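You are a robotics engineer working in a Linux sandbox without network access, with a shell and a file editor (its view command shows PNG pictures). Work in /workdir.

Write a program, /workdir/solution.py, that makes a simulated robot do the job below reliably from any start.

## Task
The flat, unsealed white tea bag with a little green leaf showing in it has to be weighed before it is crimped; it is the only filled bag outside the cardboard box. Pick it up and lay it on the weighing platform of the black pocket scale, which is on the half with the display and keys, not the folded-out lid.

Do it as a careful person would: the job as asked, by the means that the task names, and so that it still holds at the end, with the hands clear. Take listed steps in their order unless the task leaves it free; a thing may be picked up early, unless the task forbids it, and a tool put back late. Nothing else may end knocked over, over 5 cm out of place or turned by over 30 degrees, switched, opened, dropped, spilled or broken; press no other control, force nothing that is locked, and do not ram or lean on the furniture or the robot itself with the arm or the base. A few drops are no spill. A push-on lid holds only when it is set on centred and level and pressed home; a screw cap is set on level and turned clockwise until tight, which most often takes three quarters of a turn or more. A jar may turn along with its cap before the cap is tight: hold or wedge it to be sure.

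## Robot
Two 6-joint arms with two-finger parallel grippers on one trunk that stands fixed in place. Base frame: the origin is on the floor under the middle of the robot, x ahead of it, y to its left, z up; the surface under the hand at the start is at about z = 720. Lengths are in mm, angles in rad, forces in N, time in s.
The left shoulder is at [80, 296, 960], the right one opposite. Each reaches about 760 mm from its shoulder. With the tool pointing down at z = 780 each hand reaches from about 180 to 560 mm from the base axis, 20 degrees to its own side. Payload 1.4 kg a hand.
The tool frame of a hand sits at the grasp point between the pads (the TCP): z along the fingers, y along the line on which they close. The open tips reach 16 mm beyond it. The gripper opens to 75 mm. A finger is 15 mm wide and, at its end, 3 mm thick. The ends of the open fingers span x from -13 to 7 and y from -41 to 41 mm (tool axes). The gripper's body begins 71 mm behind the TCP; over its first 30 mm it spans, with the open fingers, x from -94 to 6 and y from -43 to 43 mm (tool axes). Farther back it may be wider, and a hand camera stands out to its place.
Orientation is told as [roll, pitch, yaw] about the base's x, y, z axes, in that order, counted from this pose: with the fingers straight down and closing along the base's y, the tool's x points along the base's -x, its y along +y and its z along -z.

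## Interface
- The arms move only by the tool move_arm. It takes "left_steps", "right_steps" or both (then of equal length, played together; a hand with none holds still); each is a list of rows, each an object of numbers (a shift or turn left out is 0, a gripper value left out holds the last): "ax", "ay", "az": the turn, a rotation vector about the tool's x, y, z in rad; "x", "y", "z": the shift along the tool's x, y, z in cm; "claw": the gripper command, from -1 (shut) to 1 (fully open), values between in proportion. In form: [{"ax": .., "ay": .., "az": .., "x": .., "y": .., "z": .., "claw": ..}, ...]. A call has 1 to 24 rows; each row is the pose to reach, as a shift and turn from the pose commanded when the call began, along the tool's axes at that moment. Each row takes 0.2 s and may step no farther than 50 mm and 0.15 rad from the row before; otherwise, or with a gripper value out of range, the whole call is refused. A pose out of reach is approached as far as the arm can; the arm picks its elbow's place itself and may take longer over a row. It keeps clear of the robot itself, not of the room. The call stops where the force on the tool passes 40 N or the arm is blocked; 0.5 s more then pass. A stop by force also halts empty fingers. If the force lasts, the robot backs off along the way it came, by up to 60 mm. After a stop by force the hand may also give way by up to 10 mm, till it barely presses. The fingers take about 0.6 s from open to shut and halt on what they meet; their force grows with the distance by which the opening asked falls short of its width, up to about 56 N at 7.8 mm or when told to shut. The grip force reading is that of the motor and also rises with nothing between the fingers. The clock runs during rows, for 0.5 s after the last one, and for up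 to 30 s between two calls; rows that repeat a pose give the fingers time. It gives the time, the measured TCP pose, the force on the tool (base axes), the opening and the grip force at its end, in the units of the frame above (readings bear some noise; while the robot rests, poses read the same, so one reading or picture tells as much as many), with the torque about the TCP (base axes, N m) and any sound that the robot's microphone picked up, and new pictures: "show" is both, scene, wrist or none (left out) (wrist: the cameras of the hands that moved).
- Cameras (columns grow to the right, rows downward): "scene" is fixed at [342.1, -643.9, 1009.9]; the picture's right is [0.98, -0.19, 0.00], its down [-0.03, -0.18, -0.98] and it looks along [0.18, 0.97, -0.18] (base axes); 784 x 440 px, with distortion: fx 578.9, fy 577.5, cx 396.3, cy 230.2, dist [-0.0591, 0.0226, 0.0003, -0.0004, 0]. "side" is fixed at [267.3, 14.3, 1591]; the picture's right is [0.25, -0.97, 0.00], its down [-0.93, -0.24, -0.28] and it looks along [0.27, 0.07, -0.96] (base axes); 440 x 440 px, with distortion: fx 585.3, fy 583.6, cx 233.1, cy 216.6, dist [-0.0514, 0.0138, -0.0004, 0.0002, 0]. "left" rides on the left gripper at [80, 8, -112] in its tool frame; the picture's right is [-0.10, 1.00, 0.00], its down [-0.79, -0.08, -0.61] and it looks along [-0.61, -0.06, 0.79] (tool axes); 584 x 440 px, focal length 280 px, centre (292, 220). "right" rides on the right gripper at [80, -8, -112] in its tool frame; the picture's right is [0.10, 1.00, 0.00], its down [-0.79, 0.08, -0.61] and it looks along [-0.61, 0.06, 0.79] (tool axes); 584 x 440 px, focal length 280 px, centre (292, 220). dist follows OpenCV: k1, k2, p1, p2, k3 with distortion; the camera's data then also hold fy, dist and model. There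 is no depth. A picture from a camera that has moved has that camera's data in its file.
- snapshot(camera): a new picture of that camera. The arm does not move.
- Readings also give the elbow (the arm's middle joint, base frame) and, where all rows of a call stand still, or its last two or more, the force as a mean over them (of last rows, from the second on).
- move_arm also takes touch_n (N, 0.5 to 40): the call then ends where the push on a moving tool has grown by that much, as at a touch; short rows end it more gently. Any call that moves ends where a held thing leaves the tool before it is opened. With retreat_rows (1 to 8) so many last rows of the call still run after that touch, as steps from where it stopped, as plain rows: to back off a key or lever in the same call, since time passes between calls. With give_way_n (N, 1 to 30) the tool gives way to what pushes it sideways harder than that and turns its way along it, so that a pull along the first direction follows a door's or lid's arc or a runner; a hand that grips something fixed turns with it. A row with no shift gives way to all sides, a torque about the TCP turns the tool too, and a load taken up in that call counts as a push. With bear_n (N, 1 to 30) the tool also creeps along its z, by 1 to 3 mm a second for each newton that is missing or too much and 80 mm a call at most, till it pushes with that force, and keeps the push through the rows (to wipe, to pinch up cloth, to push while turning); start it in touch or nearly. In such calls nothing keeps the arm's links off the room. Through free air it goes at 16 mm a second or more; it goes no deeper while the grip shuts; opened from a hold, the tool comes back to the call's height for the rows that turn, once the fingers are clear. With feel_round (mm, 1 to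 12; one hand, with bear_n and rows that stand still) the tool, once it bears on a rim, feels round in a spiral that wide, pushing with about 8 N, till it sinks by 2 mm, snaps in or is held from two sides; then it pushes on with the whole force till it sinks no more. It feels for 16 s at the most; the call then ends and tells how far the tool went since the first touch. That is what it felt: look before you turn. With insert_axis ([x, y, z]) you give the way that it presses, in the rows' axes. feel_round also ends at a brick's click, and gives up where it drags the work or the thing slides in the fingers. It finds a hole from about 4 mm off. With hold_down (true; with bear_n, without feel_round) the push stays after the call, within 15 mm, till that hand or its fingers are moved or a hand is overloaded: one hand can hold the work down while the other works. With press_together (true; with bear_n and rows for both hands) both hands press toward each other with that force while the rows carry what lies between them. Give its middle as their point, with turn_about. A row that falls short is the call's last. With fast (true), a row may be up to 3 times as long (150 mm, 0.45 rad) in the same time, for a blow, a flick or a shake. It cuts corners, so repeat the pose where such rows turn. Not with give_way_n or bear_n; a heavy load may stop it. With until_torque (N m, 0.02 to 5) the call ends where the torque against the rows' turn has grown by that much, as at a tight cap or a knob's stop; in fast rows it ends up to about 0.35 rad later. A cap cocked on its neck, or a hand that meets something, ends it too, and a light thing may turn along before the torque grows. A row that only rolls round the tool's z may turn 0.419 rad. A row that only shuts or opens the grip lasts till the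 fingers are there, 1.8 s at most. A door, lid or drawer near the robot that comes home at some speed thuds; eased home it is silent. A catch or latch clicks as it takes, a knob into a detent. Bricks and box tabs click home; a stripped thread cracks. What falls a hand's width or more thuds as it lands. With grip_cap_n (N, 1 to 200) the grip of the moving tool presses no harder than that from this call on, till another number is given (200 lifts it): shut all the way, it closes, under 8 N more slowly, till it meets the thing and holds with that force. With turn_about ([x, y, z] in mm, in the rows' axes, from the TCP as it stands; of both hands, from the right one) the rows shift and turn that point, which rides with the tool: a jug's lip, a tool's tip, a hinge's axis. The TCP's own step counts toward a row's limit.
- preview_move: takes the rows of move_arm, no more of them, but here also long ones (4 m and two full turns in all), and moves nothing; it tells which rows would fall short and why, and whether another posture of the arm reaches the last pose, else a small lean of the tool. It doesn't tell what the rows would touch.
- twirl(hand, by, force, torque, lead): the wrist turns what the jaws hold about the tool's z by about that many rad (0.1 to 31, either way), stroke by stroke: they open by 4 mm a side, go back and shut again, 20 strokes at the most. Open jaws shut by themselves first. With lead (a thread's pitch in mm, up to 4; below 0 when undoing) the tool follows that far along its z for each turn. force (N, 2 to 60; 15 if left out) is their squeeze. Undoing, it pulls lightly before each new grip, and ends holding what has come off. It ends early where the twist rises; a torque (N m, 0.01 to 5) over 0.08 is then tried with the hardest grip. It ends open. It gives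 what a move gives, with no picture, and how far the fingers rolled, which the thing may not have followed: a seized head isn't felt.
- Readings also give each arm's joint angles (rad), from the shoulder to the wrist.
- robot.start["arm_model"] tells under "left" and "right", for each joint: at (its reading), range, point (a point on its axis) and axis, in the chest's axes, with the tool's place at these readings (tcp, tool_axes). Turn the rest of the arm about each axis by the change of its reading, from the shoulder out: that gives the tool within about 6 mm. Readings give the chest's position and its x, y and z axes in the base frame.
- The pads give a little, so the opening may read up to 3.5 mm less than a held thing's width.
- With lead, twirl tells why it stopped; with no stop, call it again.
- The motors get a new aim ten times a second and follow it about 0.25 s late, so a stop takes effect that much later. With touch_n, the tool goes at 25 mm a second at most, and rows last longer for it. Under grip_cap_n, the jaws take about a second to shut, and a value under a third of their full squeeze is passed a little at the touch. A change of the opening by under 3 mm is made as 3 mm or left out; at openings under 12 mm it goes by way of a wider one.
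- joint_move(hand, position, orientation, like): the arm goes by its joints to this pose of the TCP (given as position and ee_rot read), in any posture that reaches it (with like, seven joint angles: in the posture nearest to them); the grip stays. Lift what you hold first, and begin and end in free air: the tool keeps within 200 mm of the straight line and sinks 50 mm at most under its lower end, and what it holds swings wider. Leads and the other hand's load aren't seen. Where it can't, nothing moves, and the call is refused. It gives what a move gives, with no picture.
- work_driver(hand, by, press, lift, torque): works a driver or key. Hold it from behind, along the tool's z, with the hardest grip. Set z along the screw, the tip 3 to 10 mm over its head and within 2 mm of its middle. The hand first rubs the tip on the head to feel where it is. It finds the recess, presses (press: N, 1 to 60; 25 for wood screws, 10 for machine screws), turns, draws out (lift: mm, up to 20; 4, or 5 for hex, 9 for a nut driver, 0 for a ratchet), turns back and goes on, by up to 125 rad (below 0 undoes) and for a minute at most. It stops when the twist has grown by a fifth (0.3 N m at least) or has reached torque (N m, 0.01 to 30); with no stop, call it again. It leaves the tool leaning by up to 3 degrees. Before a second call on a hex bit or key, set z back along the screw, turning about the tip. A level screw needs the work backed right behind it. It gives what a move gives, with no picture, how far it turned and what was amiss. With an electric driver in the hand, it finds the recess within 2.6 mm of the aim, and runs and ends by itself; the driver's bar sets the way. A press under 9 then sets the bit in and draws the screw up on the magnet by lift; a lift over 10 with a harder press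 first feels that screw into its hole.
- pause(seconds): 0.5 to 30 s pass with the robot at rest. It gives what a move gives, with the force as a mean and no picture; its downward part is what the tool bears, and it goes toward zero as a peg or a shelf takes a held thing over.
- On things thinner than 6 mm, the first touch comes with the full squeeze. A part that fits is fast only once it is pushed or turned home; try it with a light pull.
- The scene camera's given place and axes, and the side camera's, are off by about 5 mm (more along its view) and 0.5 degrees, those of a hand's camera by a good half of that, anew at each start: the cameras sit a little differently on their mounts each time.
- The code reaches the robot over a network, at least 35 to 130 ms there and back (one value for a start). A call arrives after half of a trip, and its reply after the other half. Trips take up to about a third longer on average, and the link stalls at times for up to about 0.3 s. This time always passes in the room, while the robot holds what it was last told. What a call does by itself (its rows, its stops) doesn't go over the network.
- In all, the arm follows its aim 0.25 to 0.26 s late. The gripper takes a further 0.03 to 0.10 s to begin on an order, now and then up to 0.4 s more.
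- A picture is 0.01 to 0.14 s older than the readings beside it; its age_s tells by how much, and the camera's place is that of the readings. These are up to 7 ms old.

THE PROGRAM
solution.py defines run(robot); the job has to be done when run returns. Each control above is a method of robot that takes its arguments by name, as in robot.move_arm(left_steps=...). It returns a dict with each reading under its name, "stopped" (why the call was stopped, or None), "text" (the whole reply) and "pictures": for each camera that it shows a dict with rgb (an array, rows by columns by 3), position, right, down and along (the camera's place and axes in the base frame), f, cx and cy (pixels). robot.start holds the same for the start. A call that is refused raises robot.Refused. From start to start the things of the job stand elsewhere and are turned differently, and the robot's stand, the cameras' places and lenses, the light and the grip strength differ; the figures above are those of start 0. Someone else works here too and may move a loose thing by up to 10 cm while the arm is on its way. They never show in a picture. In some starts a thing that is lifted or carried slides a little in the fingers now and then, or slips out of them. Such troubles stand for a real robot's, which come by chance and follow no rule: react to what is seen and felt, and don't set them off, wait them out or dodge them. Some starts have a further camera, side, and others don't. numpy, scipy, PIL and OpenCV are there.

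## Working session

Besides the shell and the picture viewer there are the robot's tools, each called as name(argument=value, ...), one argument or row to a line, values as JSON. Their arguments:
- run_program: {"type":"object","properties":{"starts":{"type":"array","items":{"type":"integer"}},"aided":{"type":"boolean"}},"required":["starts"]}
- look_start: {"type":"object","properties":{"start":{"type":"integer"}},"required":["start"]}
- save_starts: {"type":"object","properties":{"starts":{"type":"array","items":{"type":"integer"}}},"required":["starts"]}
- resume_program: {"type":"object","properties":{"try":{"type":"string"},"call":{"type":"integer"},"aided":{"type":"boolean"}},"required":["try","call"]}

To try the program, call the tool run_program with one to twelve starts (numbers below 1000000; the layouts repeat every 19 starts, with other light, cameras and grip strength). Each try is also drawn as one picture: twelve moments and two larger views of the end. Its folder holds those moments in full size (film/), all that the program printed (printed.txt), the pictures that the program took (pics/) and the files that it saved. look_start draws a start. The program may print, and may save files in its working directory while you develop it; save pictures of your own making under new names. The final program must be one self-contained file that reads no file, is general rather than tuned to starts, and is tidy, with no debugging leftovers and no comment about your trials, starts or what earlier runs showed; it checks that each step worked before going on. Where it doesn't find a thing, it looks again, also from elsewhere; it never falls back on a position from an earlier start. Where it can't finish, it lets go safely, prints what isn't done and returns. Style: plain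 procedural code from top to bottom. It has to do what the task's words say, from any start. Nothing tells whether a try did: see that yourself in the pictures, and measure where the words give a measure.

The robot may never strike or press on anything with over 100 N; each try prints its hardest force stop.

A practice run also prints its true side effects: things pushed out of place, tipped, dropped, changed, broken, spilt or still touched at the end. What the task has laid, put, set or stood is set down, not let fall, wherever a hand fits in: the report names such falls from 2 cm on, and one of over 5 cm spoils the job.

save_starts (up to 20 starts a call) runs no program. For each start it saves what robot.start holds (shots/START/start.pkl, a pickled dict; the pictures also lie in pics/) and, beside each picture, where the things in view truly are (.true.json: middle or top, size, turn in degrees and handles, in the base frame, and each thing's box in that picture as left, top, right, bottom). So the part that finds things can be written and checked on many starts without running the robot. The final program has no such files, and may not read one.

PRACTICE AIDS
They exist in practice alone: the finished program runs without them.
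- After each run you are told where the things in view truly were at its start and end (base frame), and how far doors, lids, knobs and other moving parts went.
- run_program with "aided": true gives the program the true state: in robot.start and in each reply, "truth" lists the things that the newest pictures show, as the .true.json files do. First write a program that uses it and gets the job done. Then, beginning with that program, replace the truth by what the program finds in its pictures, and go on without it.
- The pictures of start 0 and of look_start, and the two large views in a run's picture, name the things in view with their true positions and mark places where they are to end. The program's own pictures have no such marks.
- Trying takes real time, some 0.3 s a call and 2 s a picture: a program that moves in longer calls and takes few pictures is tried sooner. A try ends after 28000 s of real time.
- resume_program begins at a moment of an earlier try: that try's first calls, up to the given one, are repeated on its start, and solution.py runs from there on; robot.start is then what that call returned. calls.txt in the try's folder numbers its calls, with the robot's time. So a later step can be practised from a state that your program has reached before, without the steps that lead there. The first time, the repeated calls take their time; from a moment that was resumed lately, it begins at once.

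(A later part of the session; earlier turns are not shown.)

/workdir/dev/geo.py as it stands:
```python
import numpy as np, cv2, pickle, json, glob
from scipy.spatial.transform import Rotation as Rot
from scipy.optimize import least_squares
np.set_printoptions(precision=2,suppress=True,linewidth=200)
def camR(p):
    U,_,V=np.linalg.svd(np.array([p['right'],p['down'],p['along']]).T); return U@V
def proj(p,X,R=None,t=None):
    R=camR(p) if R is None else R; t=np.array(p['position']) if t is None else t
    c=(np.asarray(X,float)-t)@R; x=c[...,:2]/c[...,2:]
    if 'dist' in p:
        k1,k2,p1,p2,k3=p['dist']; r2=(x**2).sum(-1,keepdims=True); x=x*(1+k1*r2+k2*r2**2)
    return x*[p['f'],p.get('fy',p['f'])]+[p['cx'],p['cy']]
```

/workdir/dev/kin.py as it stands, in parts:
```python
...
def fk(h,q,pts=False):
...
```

View /workdir/dev/a.png

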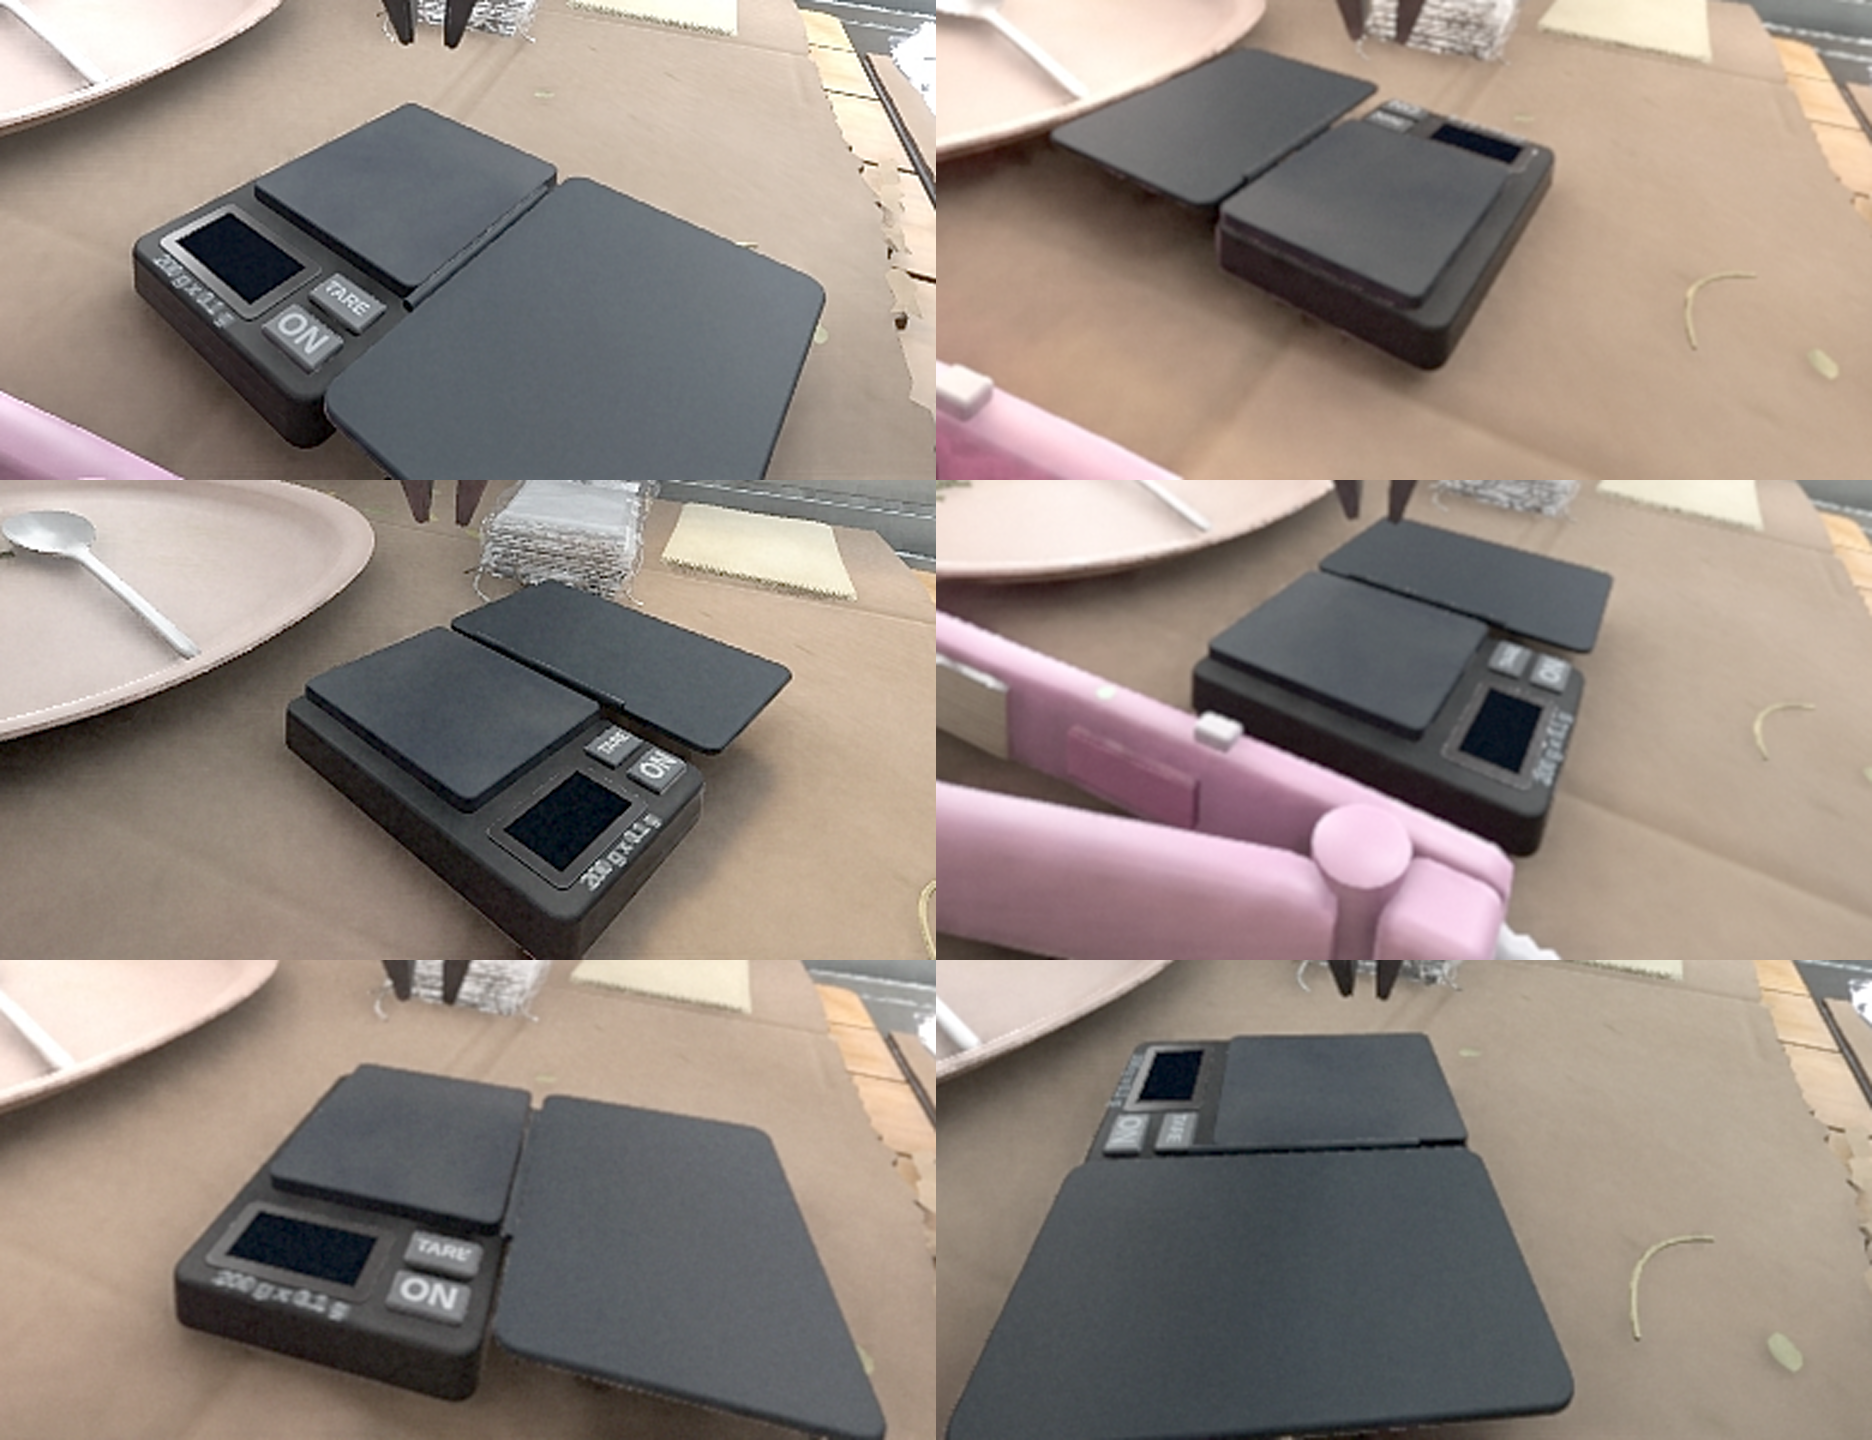

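```bash
cd /workdir; python3 - <<'E'
import sys; sys.path.insert(0,'dev')
import kin,pickle,numpy as np
from scipy.spatial.transform import Rotation as Rot
np.set_printoptions(precision=1,suppress=True,linewidth=200)
idx=[0,1,3,4,5,6]
def jac(q):
    p,R=kin.fk('right',q); J=np.zeros((6,6))
    for k,i in enumerate(idx):
        d=np.array(q,float); d[i]+=1e-5; p2,R2=kin.fk('right',d)
        J[:,k]=np.r_[(p2-p)/1000,Rot.from_matrix(R2@R.T).as_rotvec()]/1e-5
    return J
A=[];B=[]
for s in range(10):
    L=pickle.load(open(f'runs/005_start{s}/log.pkl','rb')); kin.AM=L[0][1]['arm_model']; qp=np.array(L[0][1]['right_joint angles'])
    for t,r in L[2:]:
        q=np.array(r['right_joint angles']); p=np.array(r['right_position']); R=Rot.from_euler('xyz',r['right_ee_rot']).as_matrix()@kin.R0
        pc,Rc=r['cmd']['right']; J=jac(q)
        dq=np.linalg.solve(J,np.r_[(pc-p)/1000,Rot.from_matrix(Rc@R.T).as_rotvec()])
        tau=-J.T@np.r_[r['right_wrist_force'],r['right_ft_torque']]
        if s in(0,4,7): print(s,'%6s'%t,'move',(q-qp)[idx]*1000,'cmd-q',dq*1000,'tau',tau.round(2).tolist(),'err',p-pc,'fk',kin.fk('right',q)[0]-p)
        A.append(dq);B.append(tau); qp=q
A=np.array(A);B=np.array(B)
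for k in range(6): print(k,np.polyfit(A[:,k],B[:,k],1).round(2).tolist(),np.corrcoef(A[:,k],B[:,k])[0,1].round(2),np.abs(A[:,k]).mean()*1000,np.abs(A[:,k]).max()*1000)
E
```

```text
0  Rover move [  -2.  319. -561.   71.   49. -349.] cmd-q [ -0.6  29.1 -32.6   9.3   7.2  -2.3] tau [0.36, 0.38, 0.1, -0.15, -0.11, -0.03] err [-4.1 -1.1  4.6] fk [ 0.2 -0.1  0. ]
0   Sfar move [-197.  -90.  421. -839.   22. -216.] cmd-q [ -5.2  -6.1   5.2 -14.   -9.3  -5. ] tau [-0.51, -0.12, 0.55, 0.47, 0.15, -0.1] err [-2.5  0.5 -3. ] fk [-0.1  0.3 -0.5]
0  Snear move [ -11.  340. -337.  -18.   -5.   -9.] cmd-q [ -5.3  13.3  -8.9  -5.2 -10.4  -4.1] tau [-0.16, -0.93, -2.14, -1.64, 0.01, -0.01] err [-2.1  0.8  4. ] fk [ 0.4 -0.4  0.1]
0    mid move [ 253. -386.  461.  -63.   93.  127.] cmd-q [  0.4 -16.7  22.3  -6.5   6.6   1.4] tau [-0.41, 0.49, 1.39, 1.01, 0.16, -0.05] err [ 2.5  3.1 -1.6] fk [ 0.5 -0.2  0.7]
0   Bfar move [ 227.  208. -327.  119.  153.  173.] cmd-q [ 1.7 12.8 -0.5 -1.9  6.5  2.7] tau [0.34, -0.31, -1.35, -1.06, -0.13, 0.1] err [0.6 0.7 6.6] fk [-0.1 -0.2 -0.7]
0  Bnear move [ -28.  246. -195.  -42.   -7.  -19.] cmd-q [ -1.   13.4   2.4 -23.7  -6.   -2.5] tau [0.1, -0.03, -1.46, -1.4, -0.21, 0.15] err [-1.1 -1.7  6.2] fk [ 0.4 -0.1  0.1]
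4  Rover move [  91.  528. -618.  -79.   52. -257.] cmd-q [ 2.8 11.  -9.6 12.9  4.  -5.5] tau [-0.05, -1.08, -2.12, -1.76, 0.02, 0.09] err [1.5 0.6 2.5] fk [-0.1  0.5 -0.1]
4   Sfar move [-333. -105.  436. -846.  -71. -326.] cmd-q [-5.6  1.  -7.1  4.2 -6.7 -4.3] tau [-0.49, -0.97, -1.75, -1.08, 0.13, -0.13] err [-1.7  1.7 -1.6] fk [ 0.  -0.4  0.4]
4  Snear move [   3.  352. -359.   -7.    0.    0.] cmd-q [ -3.1  14.7 -10.9  10.2  -5.    0.2] tau [0.28, -0.98, -3.15, -2.55, -0.07, 0.01] err [1.  1.4 6. ] fk [-0.2 -0.3 -0.3]
4    mid move [ 382. -399.  496.  -61.  183.  230.] cmd-q [ -3.7 -20.   21.4 -10.7   0.5  -3. ] tau [0.24, -0.17, 0.29, 0.32, 0.04, -0.05] err [ 0.5  3.2 -4. ] fk [-0.1  0.1  0.1]
4   Bfar move [164.  54. -48. -19. 113. 123.] cmd-q [-4.8  9.  -4.6 -6.4  0.6 -2.9] tau [0.45, -0.51, -1.71, -1.21, -0.16, 0.12] err [-3.1  0.7  2.3] fk [0.1 0.4 0.1]
4  Bnear move [ -27.  234. -141. -102.  -10.  -23.] cmd-q [-6.4 15.1 -7.2 -5.8 -6.8 -3.7] tau [-0.23, -0.26, -1.56, -1.16, -0.04, 0.04] err [-2.6  1.3  5.4] fk [-0.1 -0.5 -0.7]
7  Rover move [  45.  442. -605.   -8.   50. -295.] cmd-q [  3.5  16.8 -11.1   7.2   6.6  -4.8] tau [0.07, -0.97, -2.06, -1.75, -0.03, 0.11] err [ 0.3 -0.2  4.7] fk [-0.2 -0.3 -0.3]
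7   Sfar move [-227. -149.  523. -875.    2. -244.] cmd-q [ -4.9 -13.2  12.  -18.5 -10.4  -6.2] tau [-0.51, 1.04, 1.79, 1.05, 0.13, -0.09] err [-1.9  0.4 -4.7] fk [0.2 0.3 0.3]
7  Snear move [  -8.  327. -303.  -56.  -10.   -7.] cmd-q [-2.6 10.4 -2.4  5.8 -4.2 -3.8] tau [-0.49, 0.84, -0.73, -0.9, 0.09, -0.03] err [1.6 1.7 5.8] fk [-0.2  0.4  0.1]
7    mid move [ 275. -323.  359.   -3.  110.  140.] cmd-q [  9.1 -18.1   9.6   6.2  16.   13.3] tau [-0.21, 0.18, 1.73, 1.29, 0.16, -0.01] err [ 3.5 -0.7 -5.4] fk [ 0.3 -0.8 -0.7]
7   Bfar move [ 236.  204. -326.  113.  160.  174.] cmd-q [  2.2  12.4 -14.1  14.2   6.5  11.8] tau [0.41, -0.74, -1.97, -1.45, -0.16, 0.17] err [ 0.7 -0.2  3.4] fk [-0.3  0.2 -0.3]
7  Bnear move [ -26.  253. -206.  -43.   -5.   -7.] cmd-q [-2.3  8.  -1.1 -5.8 -5.8 -5.3] tau [-0.42, -0.47, -1.64, -1.37, -0.01, 0.06] err [-0.6  0.4  3.8] fk [ 0.2 -0.  -0.4]
0 [29.91, 0.03] 0.34 2.9677711277767087 9.557598297466397
1 [-22.02, -0.16] -0.46 13.065393807803602 29.05122660238219
2 [73.37, -0.46] 0.55 9.883607463654835 32.61386681897454
3 [-6.85, -0.65] -0.05 8.193438371966584 23.964001629099037
4 [-1.23, -0.02] -0.07 6.066177840562173 16.00659196203172
5 [3.92, 0.04] 0.22 4.45129379891667 13.595510833830554
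```

```bash
cd /workdir; python3 - <<'E'
import sys; sys.path.insert(0,'dev')
from geo import *
R0=np.diag([-1.,1,-1])
def parts(w):
    out=[[(x,y,z) for x in(-40,12) for y in(-46,46) for z in(-100,-72)]+[(x,y,-135) for x in (-40,12) for y in(-32,32)],
         [(x,y,z) for x in(-20,10) for y in(-46,46) for z in(-72,-60)]]
    for s in(-1,1):
        h=w/2
        out.append([(7,s*h,16),(7,s*(h+3),16),(-5,s*h,16),(-5,s*(h+3),16),(7,s*h,-62),(7,s*(h+24),-55),(7,s*(h+24),-62),(7,s*(h+16),-32),(-40,s*h,-62)])
    return out
ims=[]
for run,k,h in (('005_start6',2,'right'),('005_start7',7,'right'),('002_start0',2,'right'),('005_start3',0,'right'),('005_start6',1,'left'),('005_start7',0,'left')):
    r=pickle.load(open(f'runs/{run}/log.pkl','rb'))[k][1]; p=r['pictures'][h]
    R=Rot.from_euler('xyz',r[h+'_ee_rot']).as_matrix()@R0; t=np.array(r[h+'_position'])
    print(R.T@(p['position']-t),(R.T@camR(p)).round(3).tolist())
    im=(255*(p['rgb']/255.)**0.6).astype(np.uint8)
    for P in parts(r[h+'_grip_width']):
        uv=proj(p,np.array(P)@R.T+t); cv2.polylines(im,[cv2.convexHull(np.int32(uv))],True,(255,0,0),1)
    ims.append(im[::-1,::-1,::-1])
cv2.imwrite('dev/a.png',np.vstack([np.hstack(ims[:3]),np.hstack(ims[3:])]))
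E
```

```text
[  79.2    -8.3  -111.79] [[0.099, -0.786, -0.61], [0.995, 0.079, 0.06], [0.001, -0.613, 0.79]]
[  80.02   -7.19 -111.2 ] [[0.095, -0.787, -0.61], [0.995, 0.076, 0.058], [0.0, -0.613, 0.79]]
[  79.6    -7.67 -111.55] [[0.099, -0.786, -0.61], [0.995, 0.078, 0.062], [-0.001, -0.613, 0.79]]
[  79.8    -7.69 -111.98] [[0.097, -0.787, -0.609], [0.995, 0.077, 0.059], [0.001, -0.612, 0.791]]
[  79.37    7.46 -111.84] [[-0.096, -0.786, -0.61], [0.995, -0.076, -0.058], [-0.001, -0.613, 0.79]]
[  79.5     8.42 -111.8 ] [[-0.1, -0.788, -0.608], [0.995, -0.08, -0.059], [-0.002, -0.611, 0.792]]
```

View /workdir/dev/a.png

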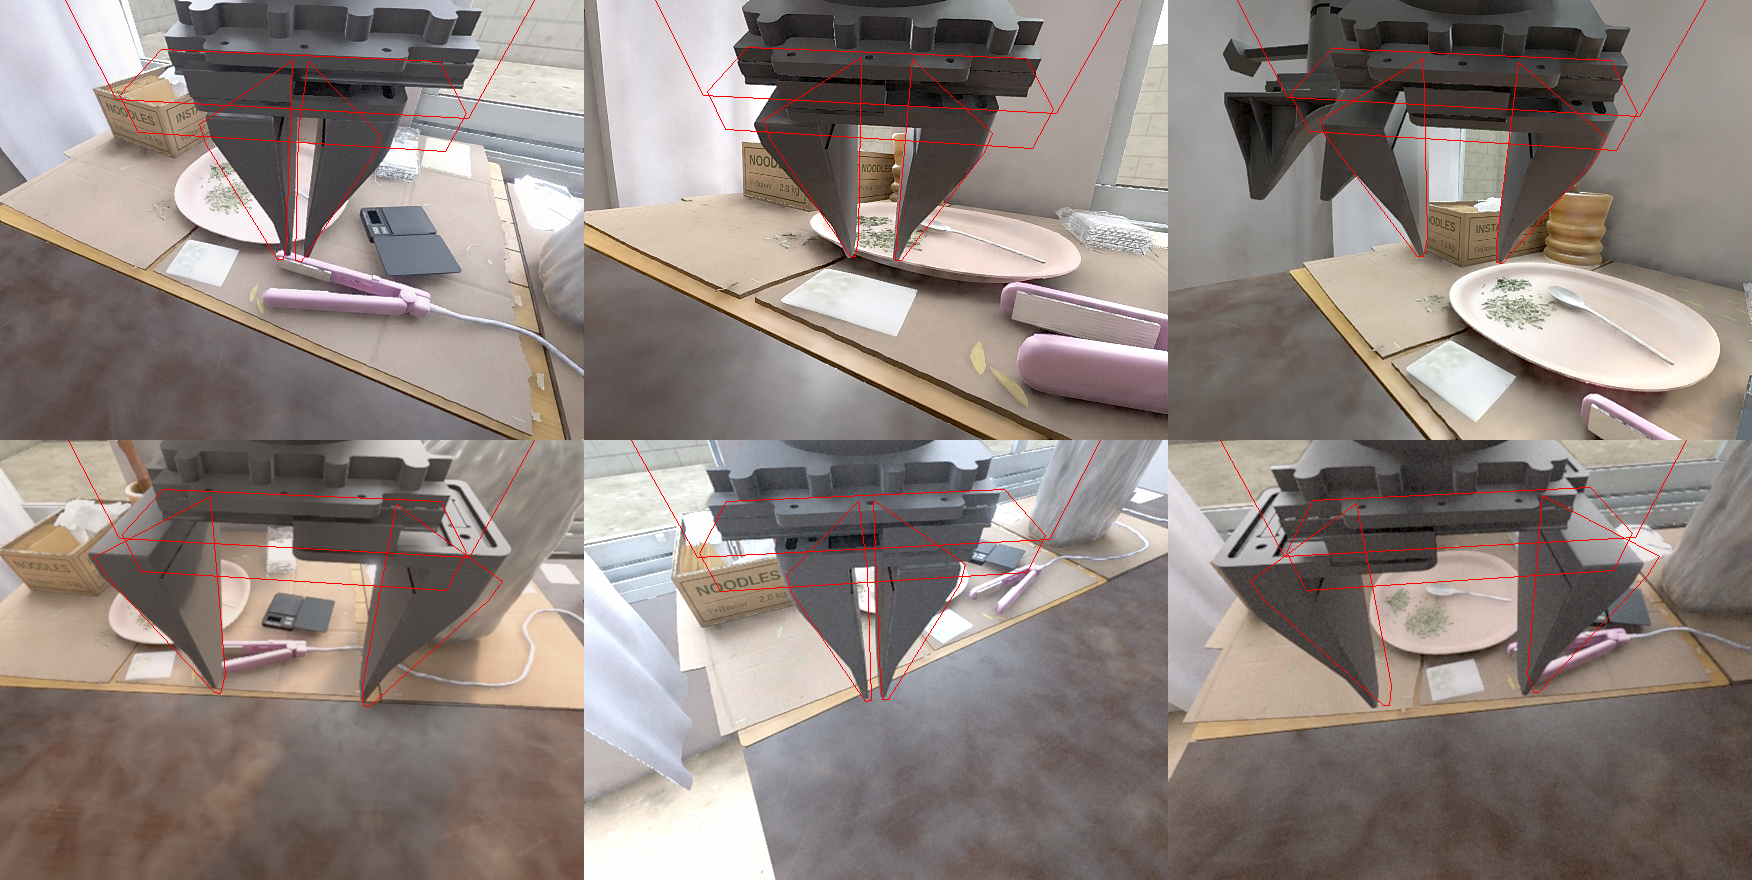

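```bash
cd /workdir; cat > dev/vis.py <<'E'
import cv2
import numpy as np
from scipy.ndimage import map_coordinates
from scipy.optimize import least_squares
from scipy.spatial.transform import Rotation

TOOL_DOWN = np.diag([-1.0, 1.0, -1.0])
TIP = np.array([5.0, 0.0, 16.0])
TABLE_Z = 723.0
BAG_SIZE = np.array([72.5, 56.5])
BAG_THICKNESS = 3.0
SCALE_HEIGHT = 17.0
SCALE_OUTLINE = np.array([120.0, 88.0])
SCALE_MIDDLE = np.array([28.5, -13.5, 0.0])
SCALE_KEYS = [(17.0, -38.0, -2.0), (17.0, -49.0, -2.0)]
SCALE_DISPLAY = (-12.0, -42.0, -4.0)


def slab(middle, size, bottom, top, radius):
    """Corner points of an upright slab with rounded corners."""
    points = []
    for k, (sx, sy) in enumerate([(1, 1), (-1, 1), (-1, -1), (1, -1)]):
        for angle in np.radians(90 * k + np.array([0, 45, 90])):
            x = middle[0] + sx * (size[0] / 2 - radius) + radius * np.cos(angle)
            y = middle[1] + sy * (size[1] / 2 - radius) + radius * np.sin(angle)
            points += [(x, y, bottom), (x, y, top)]
    return np.array(points)


BAG_SHAPE = [slab((0, 0), BAG_SIZE, -2.0, -0.5, 2)]
SCALE_SHAPE = [slab((0, 0), (52, 58), -4, 0, 3),
               slab((-2, -13.5), (60, 88), -SCALE_HEIGHT, -4, 5),
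               slab((59, -13.5), (58, 86), -2, 0, 5)]


def turn(vector):
    return Rotation.from_rotvec(vector).as_matrix()


def placed(points, place, yaw):
    return np.asarray(points, float) @ turn([0, 0, yaw]).T + place


def hand_axes(reading, hand):
    return Rotation.from_euler("xyz", reading[hand + "_ee_rot"]).as_matrix() @ TOOL_DOWN


def tip_place(reading, hand):
    return np.array(reading[hand + "_position"]) + hand_axes(reading, hand) @ TIP


def project(view, points, lean=None):
    """Pixels of base-frame points; lean is the hand's true turn from its reading."""
    error = turn(view["lean"] if lean is None else lean)
    eye = view["tip"] + error @ (view["eye"] - view["tip"])
    local = (np.asarray(points, float) - eye) @ error @ view["axes"]
    return view["f"] * local[..., :2] / np.maximum(local[..., 2:], 1.0) + view["centre"]


def on_plane(view, pixels, z):
    """Where the rays through these pixels meet the level plane at height z."""
    error = turn(view["lean"])
    eye = view["tip"] + error @ (view["eye"] - view["tip"])
    flat = (np.asarray(pixels, float) - view["centre"]) / view["f"]
    rays = np.concatenate([flat, np.ones_like(flat[..., :1])], -1) @ (error @ view["axes"]).T
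    return eye + rays * (z - eye[2]) / np.minimum(rays[..., 2:], -0.02)


def fill(view, points, lean=None):
    """Mask of the picture that a convex body covers."""
    mask = np.zeros(view["rgb"].shape[:2], np.uint8)
    pixels = np.clip(project(view, points, lean), -5000, 5000)
    cv2.fillConvexPoly(mask, cv2.convexHull(np.int32(np.round(pixels))), 1)
    return mask


def make_view(reading, hand, lean):
    picture = reading["pictures"][hand]
    axes = hand_axes(reading, hand)
    view = {"rgb": np.float32(picture["rgb"]), "eye": np.array(picture["position"]),
            "axes": np.column_stack([picture["right"], picture["down"], picture["along"]]),
            "f": picture["f"], "centre": np.array([picture["cx"], picture["cy"]]) - 0.5,
            "tip": tip_place(reading, hand), "tool": axes, "lean": axes @ lean}
    half = reading[hand + "_grip_width"] / 2
    parts = [[(x, y, z) for x in (-40, 5) for y in (-44, 44) for z in (-110, -70)]]
    for side in (-1, 1):
        parts.append([(x, side * (half + y), z) for x, y, z in
                      [(7, 0, 16), (7, 3, 16), (-8, 0, 16), (7, 0, -68), (7, 27, -68),
                       (7, 27, -55), (-40, 0, -62), (7, -half, -64)][:7]])
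    parts.append([(7, y, z) for y in (-half, half) for z in (-72, -60)])
    hidden = sum(fill(view, np.array(part) @ axes.T + reading[hand + "_position"], np.zeros(3))
                 for part in parts)
    view["clear"] = cv2.dilate(hidden, cv2.getStructuringElement(cv2.MORPH_ELLIPSE, (19, 19))) == 0
    return view


def sample(image, pixels):
    return map_coordinates(image, [pixels[..., 1], pixels[..., 0]], order=1, cval=0.0, output=float)


def from_above(view, image, middle, z, yaw, reach, step):
    """The image redrawn as a level square seen from above: values, validity, base-frame points."""
    ticks = np.arange(-reach, reach + step, step)
    points = placed(np.stack(np.meshgrid(ticks, ticks, [0.0]), -1)[:, :, 0], [*middle[:2], z], yaw)
    pixels = np.float32(project(view, points))
    valid = cv2.remap(np.uint8(view["clear"]), pixels, None, cv2.INTER_NEAREST) > 0
    return cv2.remap(image, pixels, None, cv2.INTER_LINEAR), valid, points


def outline(view, shape, place, yaw, lean):
    """Points on the shape's silhouette (in its own frame), their pixels and outward normals."""
    hulls, found = [], []
    for part in shape:
        pixels = np.float32(project(view, placed(part, place, yaw), lean))
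        order = cv2.convexHull(pixels, returnPoints=False)[:, 0]
        hulls.append((part[order], pixels[order]))
    for k, (corners, pixels) in enumerate(hulls):
        for a in range(len(pixels)):
            edge = pixels[a - 1] - pixels[a]
            length = np.linalg.norm(edge)
            if not 5 < length < 2000:
                continue
            normal = np.array([edge[1], -edge[0]]) / length
            normal *= np.sign(normal @ (pixels[a] - pixels.mean(0)))
            for share in (np.arange(int(length / 3)) + 0.5) / int(length / 3):
                point = corners[a] + share * (corners[a - 1] - corners[a])
                pixel = project(view, placed(point, place, yaw), lean)
                if all(cv2.pointPolygonTest(other, tuple(pixel + 2 * normal), True) < -1.5
                       for j, (_, other) in enumerate(hulls) if j != k):
                    found.append(np.r_[point, pixel, normal])
    found = np.reshape(found, (-1, 7))
    return found[:, :3], found[:, 3:5], found[:, 5:]


def fit_shape(view, image, shape, place, yaw, z_doubt=12.0, lean_doubt=0.05):
    """Fits a level shape, lighter in the image than its surroundings, to the image's edges."""
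    start = np.r_[place, yaw, view["lean"][:2]]
    pose = start.copy()
    zoom = view["f"] / np.linalg.norm(place - view["eye"])
    smooth = cv2.GaussianBlur(image, (0, 0), 0.7)
    clear = np.float32(view["clear"])
    for reach in np.maximum(np.array([12, 10, 7, 4, 2.5, 2]) * zoom, 3):
        points, pixels, normals = outline(view, shape, pose[:3], pose[3], np.r_[pose[4:], view["lean"][2]])
        ticks = np.arange(-reach, reach + 0.25, 0.25)
        lines = pixels[:, None] + ticks[:, None] * normals[:, None]
        seen = sample(clear, lines).min(1, initial=1) > 0.99
        if seen.sum() < 20:
            return None
        points, normals, lines = points[seen], normals[seen], lines[seen]
        drop = sample(smooth, lines - normals[:, None]) - sample(smooth, lines + normals[:, None])
        best = (drop * (1 - 0.5 * (ticks / reach) ** 2)).argmax(1)
        rows = np.arange(len(best))
        edges, strength = lines[rows, best], drop[rows, best]
        weight = np.clip(strength / max(np.median(strength), 4.0), 0, 1)

        def misses(p):
            pixels = project(view, placed(points, p[:3], p[3]), np.r_[p[4:], view["lean"][2]])
            return ((pixels - edges) * normals).sum(1)

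        for _ in range(3):
            trust = weight / np.sqrt(1 + (misses(pose) / (0.3 * reach)) ** 2) / reach
            pose = least_squares(
                lambda p: np.r_[misses(p) * trust, (p[2] - start[2]) / z_doubt, (p[4:] - start[4:]) / lean_doubt,
                                (p[:2] - start[:2]) / 60],
                pose, x_scale=[1, 1, 1, 0.01, 0.01, 0.01], max_nfev=6).x
    good = (np.abs(misses(pose)) < 1.5) & (strength > 6)
    return {"place": pose[:3], "yaw": pose[3], "lean": np.r_[pose[4:], view["lean"][2]],
            "fit": good.mean(), "seen": seen.mean()}


def box_mean(image, valid, size):
    count = cv2.blur(np.float32(valid), size, borderType=cv2.BORDER_CONSTANT)
    total = cv2.blur(image * valid, size, borderType=cv2.BORDER_CONSTANT)
    return np.where(count > 0.3, total / np.maximum(count, 0.3), np.nan)


def scale_guesses(view, middle, reach, z):
    """Places and turns of dark rectangles of the open scale's size, best first."""
    level = np.log(cv2.GaussianBlur(view["rgb"][..., 0], (0, 0), 1) + 15)
    step, guesses = 3.0, []
    long, wide = np.int32(SCALE_OUTLINE / step)
    for yaw in np.radians(np.arange(0, 180, 10)):
        image, valid, points = from_above(view, level, middle, z, yaw, reach + 80, step)
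        inside = box_mean(image, valid, (long - 3, wide - 3))
        ends, sides = box_mean(image, valid, (5, wide)), box_mean(image, valid, (long, 5))
        around = np.stack([np.roll(ends, s * (long // 2 + 4), 1) for s in (-1, 1)]
                          + [np.roll(sides, s * (wide // 2 + 4), 0) for s in (-1, 1)]) - inside
        around = np.nan_to_num(around, nan=0.25)
        score = around.mean(0) + 0.5 * around.min(0)
        score[np.linalg.norm(points[..., :2] - middle[:2], axis=2) > reach] = 0
        best = np.unravel_index(score.argmax(), score.shape)
        guesses.append((score[best], points[best], yaw))
    return sorted(guesses, key=lambda guess: -guess[0])


def patch_level(view, scale, spot, size):
    grid = np.stack(np.meshgrid(np.linspace(-0.5, 0.5, 7) * size[0], np.linspace(-0.5, 0.5, 7) * size[1], [0]), -1)
    pixels = project(view, placed(grid.reshape(-1, 3) + spot, scale["place"], scale["yaw"]), scale["lean"])
    seen = sample(np.float32(view["clear"]), pixels) > 0.99
    return np.log(np.median(sample(view["rgb"].mean(2), pixels[seen])) + 10) if seen.mean() > 0.3 else np.nan


def find_scale(view, middle, reach, z):
    score, centre, yaw = scale_guesses(view, middle, reach, z)[0]
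    image = -view["rgb"][..., 0]
    fits = []
    for turned in (yaw, yaw + np.pi):
        scale = fit_shape(view, image, SCALE_SHAPE, placed(-SCALE_MIDDLE, centre, turned), turned)
        if scale:
            keys = np.mean([patch_level(view, scale, key, (11, 6)) for key in SCALE_KEYS])
            scale["keys"] = keys - patch_level(view, scale, SCALE_DISPLAY, (18, 8))
            scale["score"] = score
            fits.append(scale)
    return fits
E
cat > dev/tscale.py <<'E'
import sys,glob,pickle,time; sys.path.insert(0,'/workdir/dev')
from vis import *
np.set_printoptions(precision=1,suppress=True,linewidth=200)
def thing(r,n): return next((t for t in r.get('truth',[]) if t['name']==n),None)
def draw(view,shape,fit,col,im):
    _,px,_=outline(view,shape,fit['place'],fit['yaw'],fit['lean'])
    for p in px: cv2.circle(im,tuple(np.int32(p*2+.5)),1,col,-1)
if __name__=='__main__':
  tiles=[]
  for s in range(10):
    L=pickle.load(open(f'/workdir/runs/005_start{s}/log.pkl','rb')); T=thing(L[0][1],'scale platform')
    for t,r in L:
        if t not in('Rover','Sfar','Snear'): continue
        v=make_view(r,'right',np.zeros(3)); t0=time.time()
        F=find_scale(v,np.array([620,0.]),260,740.)
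        F.sort(key=lambda f:-np.nan_to_num(f['keys']))
        f=F[0]
        print(s,'%5s'%t,'err',f['place']-T['top'],'yaw %.1f'%((np.degrees(f['yaw'])-T['yaw']+180)%360-180),'lean',np.degrees(f['lean'][:2]),'sc %.2f'%f['score'],' | '.join('fit %.2f seen %.2f keys %.2f'%(g['fit'],g['seen'],g['keys']) for g in F),'%.1fs'%(time.time()-t0))
        im=cv2.resize(np.uint8(255*(v['rgb']/255)**.7),None,fx=2,fy=2); draw(v,SCALE_SHAPE,f,(255,0,0),im)
        for k in SCALE_KEYS+[SCALE_DISPLAY,(0,0,0)]: cv2.circle(im,tuple(np.int32(2*project(v,placed(k,f['place'],f['yaw']),f['lean']))),2,(0,255,0),-1)
        c=np.int32(2*project(v,placed(SCALE_MIDDLE,f['place'],f['yaw']),f['lean'])); h={'Rover':100,'Sfar':150,'Snear':250}[t]
        im=np.pad(im,((400,400),(400,400),(0,0)))[c[1]+400-h*2//3:c[1]+400+h*2//3,c[0]+400-h:c[0]+400+h]
        tiles.append(cv2.resize(im[::-1,::-1,::-1],(330,220),interpolation=cv2.INTER_AREA))
  cv2.imwrite('/workdir/dev/a.png',np.vstack([np.hstack(tiles[k:k+6]) for k in range(0,30,6)]))
E
python3 dev/tscale.py
```

```text
0 Rover err [-25.2 -21.7   0.3] yaw -27.3 lean [ 0.1 -0. ] sc 0.93 fit 0.25 seen 0.80 keys 0.03 | fit 0.34 seen 0.77 keys 0.00 0.2s
0  Sfar err [-1.  -1.3 -3.5] yaw 3.8 lean [ 1.3 -0.9] sc 1.15 fit 0.88 seen 0.77 keys 2.13 | fit 0.61 seen 0.72 keys -0.04 0.3s
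0 Snear err [-30.    2.4  -2.4] yaw -91.2 lean [3.6 0.8] sc 1.01 fit 0.34 seen 0.90 keys -0.03 | fit 0.42 seen 0.84 keys -0.14 0.4s
1 Rover err [-27.5  30.8  -3. ] yaw -82.1 lean [ 0.1 -1.2] sc 1.09 fit 0.72 seen 0.69 keys 0.06 | fit 0.46 seen 0.84 keys 0.04 0.2s
1  Sfar err [-8.3 -1.3  2.1] yaw -0.4 lean [-0.5  1.2] sc 1.03 fit 0.77 seen 1.00 keys 1.20 | fit 0.92 seen 1.00 keys -0.46 0.3s
1 Snear err [-5.5 -1.4  2.3] yaw -0.4 lean [-1.   0.6] sc 0.93 fit 0.72 seen 0.99 keys 0.66 | fit 0.85 seen 1.00 keys -0.75 0.3s
2 Rover err [-4.  -0.1  0.1] yaw -13.2 lean [-0.2  1.8] sc 0.77 fit 0.51 seen 1.00 keys 1.62 | fit 0.40 seen 1.00 keys -0.02 0.2s
2  Sfar err [6.1 0.8 4.1] yaw 1.0 lean [0.3 0.4] sc 0.99 fit 0.83 seen 0.87 keys 2.08 | fit 0.59 seen 0.82 keys -0.11 0.3s
2 Snear err [-39.1  -5.9   2.8] yaw 67.5 lean [-0.3 -0.7] sc 0.93 fit 0.17 seen 0.64 keys nan | fit 0.36 seen 0.68 keys -0.07 0.4s
3 Rover err [-64.2 -43.9   6. ] yaw -175.4 lean [2.1 2.1] sc 1.11 fit 0.77 seen 0.83 keys -0.06 | fit 0.60 seen 0.91 keys -0.08 0.2s
3  Sfar err [ 4.5 -2.2 -7.5] yaw 1.2 lean [ 2.3 -1.3] sc 1.33 fit 0.86 seen 0.64 keys 2.16 | fit 0.64 seen 0.73 keys -0.07 0.3s
3 Snear err [ 5.9 -2.  -6.6] yaw 1.0 lean [ 2.5 -1.2] sc 1.32 fit 0.90 seen 0.71 keys 2.13 | fit 0.58 seen 0.73 keys -0.12 0.4s
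4 Rover err [19.7 27.9 -1.1] yaw -91.7 lean [ 0.1 -0.7] sc 0.76 fit 0.52 seen 0.74 keys -0.10 | fit 0.46 seen 0.74 keys -0.22 0.2s
4  Sfar err [ -5.3 -10.6   2.8] yaw -25.1 lean [-0.  -0.8] sc 0.88 fit 0.21 seen 0.70 keys 0.05 | fit 0.14 seen 0.66 keys nan 0.3s
4 Snear err [-24.2  44.6 -19.1] yaw 92.4 lean [-0.7  3.7] sc 0.84 fit 0.78 seen 0.74 keys -0.09 | fit 0.58 seen 0.77 keys -0.12 0.3s
5 Rover err [ 5.9 -6.6 -1.7] yaw -0.1 lean [-0.  -1.6] sc 0.95 fit 0.96 seen 0.81 keys 2.05 | fit 0.91 seen 0.76 keys -0.06 0.2s
5  Sfar err [ 9.  -4.5 -8.2] yaw -1.0 lean [ 0.7 -1.8] sc 1.40 fit 0.91 seen 0.91 keys 2.05 | fit 0.84 seen 0.92 keys -0.07 0.3s
5 Snear err [ 9.3 -3.6 -7.9] yaw -1.2 lean [ 0.4 -1.4] sc 1.33 fit 0.78 seen 0.95 keys 2.02 | fit 0.82 seen 0.96 keys -0.08 0.3s
6 Rover err [ 3.7 14.8  3.3] yaw 2.6 lean [-0.6  1.1] sc 0.93 fit 0.85 seen 1.00 keys 2.10 | fit 0.67 seen 1.00 keys 0.01 0.2s
6  Sfar err [1.2 0.7 9.4] yaw 2.3 lean [0.9 1. ] sc 0.96 fit 0.98 seen 0.72 keys 2.11 | fit 0.89 seen 0.63 keys 0.01 0.3s
6 Snear err [3.8 3.  6.1] yaw 1.8 lean [1.8 0.5] sc 0.95 fit 0.92 seen 0.62 keys 2.11 | fit 0.75 seen 0.58 keys 0.01 0.4s
7 Rover err [-18.8  56.6  -4.4] yaw 92.8 lean [-0.6 -1.7] sc 0.76 fit 0.50 seen 0.68 keys 0.31 | fit 0.84 seen 0.61 keys nan 0.2s
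7  Sfar err [-26.8  26.9  -5.5] yaw 94.7 lean [-1.3 -0.4] sc 0.93 fit 0.42 seen 0.94 keys 0.24 | fit 0.41 seen 0.98 keys -0.02 0.3s
7 Snear err [-14.7  13.    4.4] yaw 19.1 lean [1.  0.7] sc 1.00 fit 0.29 seen 0.61 keys 0.37 | fit 0.22 seen 0.63 keys -0.10 0.3s
8 Rover err [ 6.6 10.   2.2] yaw 1.2 lean [ 0.1 -0. ] sc 0.86 fit 0.81 seen 1.00 keys 1.91 | fit 0.88 seen 1.00 keys -0.03 0.2s
8  Sfar err [1.3 2.  5.3] yaw 1.4 lean [0.4 0.3] sc 1.05 fit 0.75 seen 1.00 keys 1.94 | fit 0.77 seen 0.92 keys -0.07 0.2s
8 Snear err [-0.8  2.5  4.6] yaw 1.4 lean [0.8 0.6] sc 0.97 fit 0.71 seen 1.00 keys 1.91 | fit 0.39 seen 0.74 keys -0.12 0.3s
9 Rover err [-7.3  7.6 -1.9] yaw -2.0 lean [-0.4  0.4] sc 1.10 fit 1.00 seen 1.00 keys 2.00 | fit 0.84 seen 1.00 keys 0.09 0.2s
9  Sfar err [7.3 6.3 4. ] yaw -2.0 lean [-1.7  0.1] sc 1.15 fit 0.99 seen 1.00 keys 2.11 | fit 0.89 seen 1.00 keys -0.00 0.2s
9 Snear err [6.5 5.4 4.7] yaw -1.9 lean [-1.9 -0.9] sc 1.16 fit 0.79 seen 0.92 keys 2.04 | fit 0.80 seen 0.90 keys nan 0.2s
```

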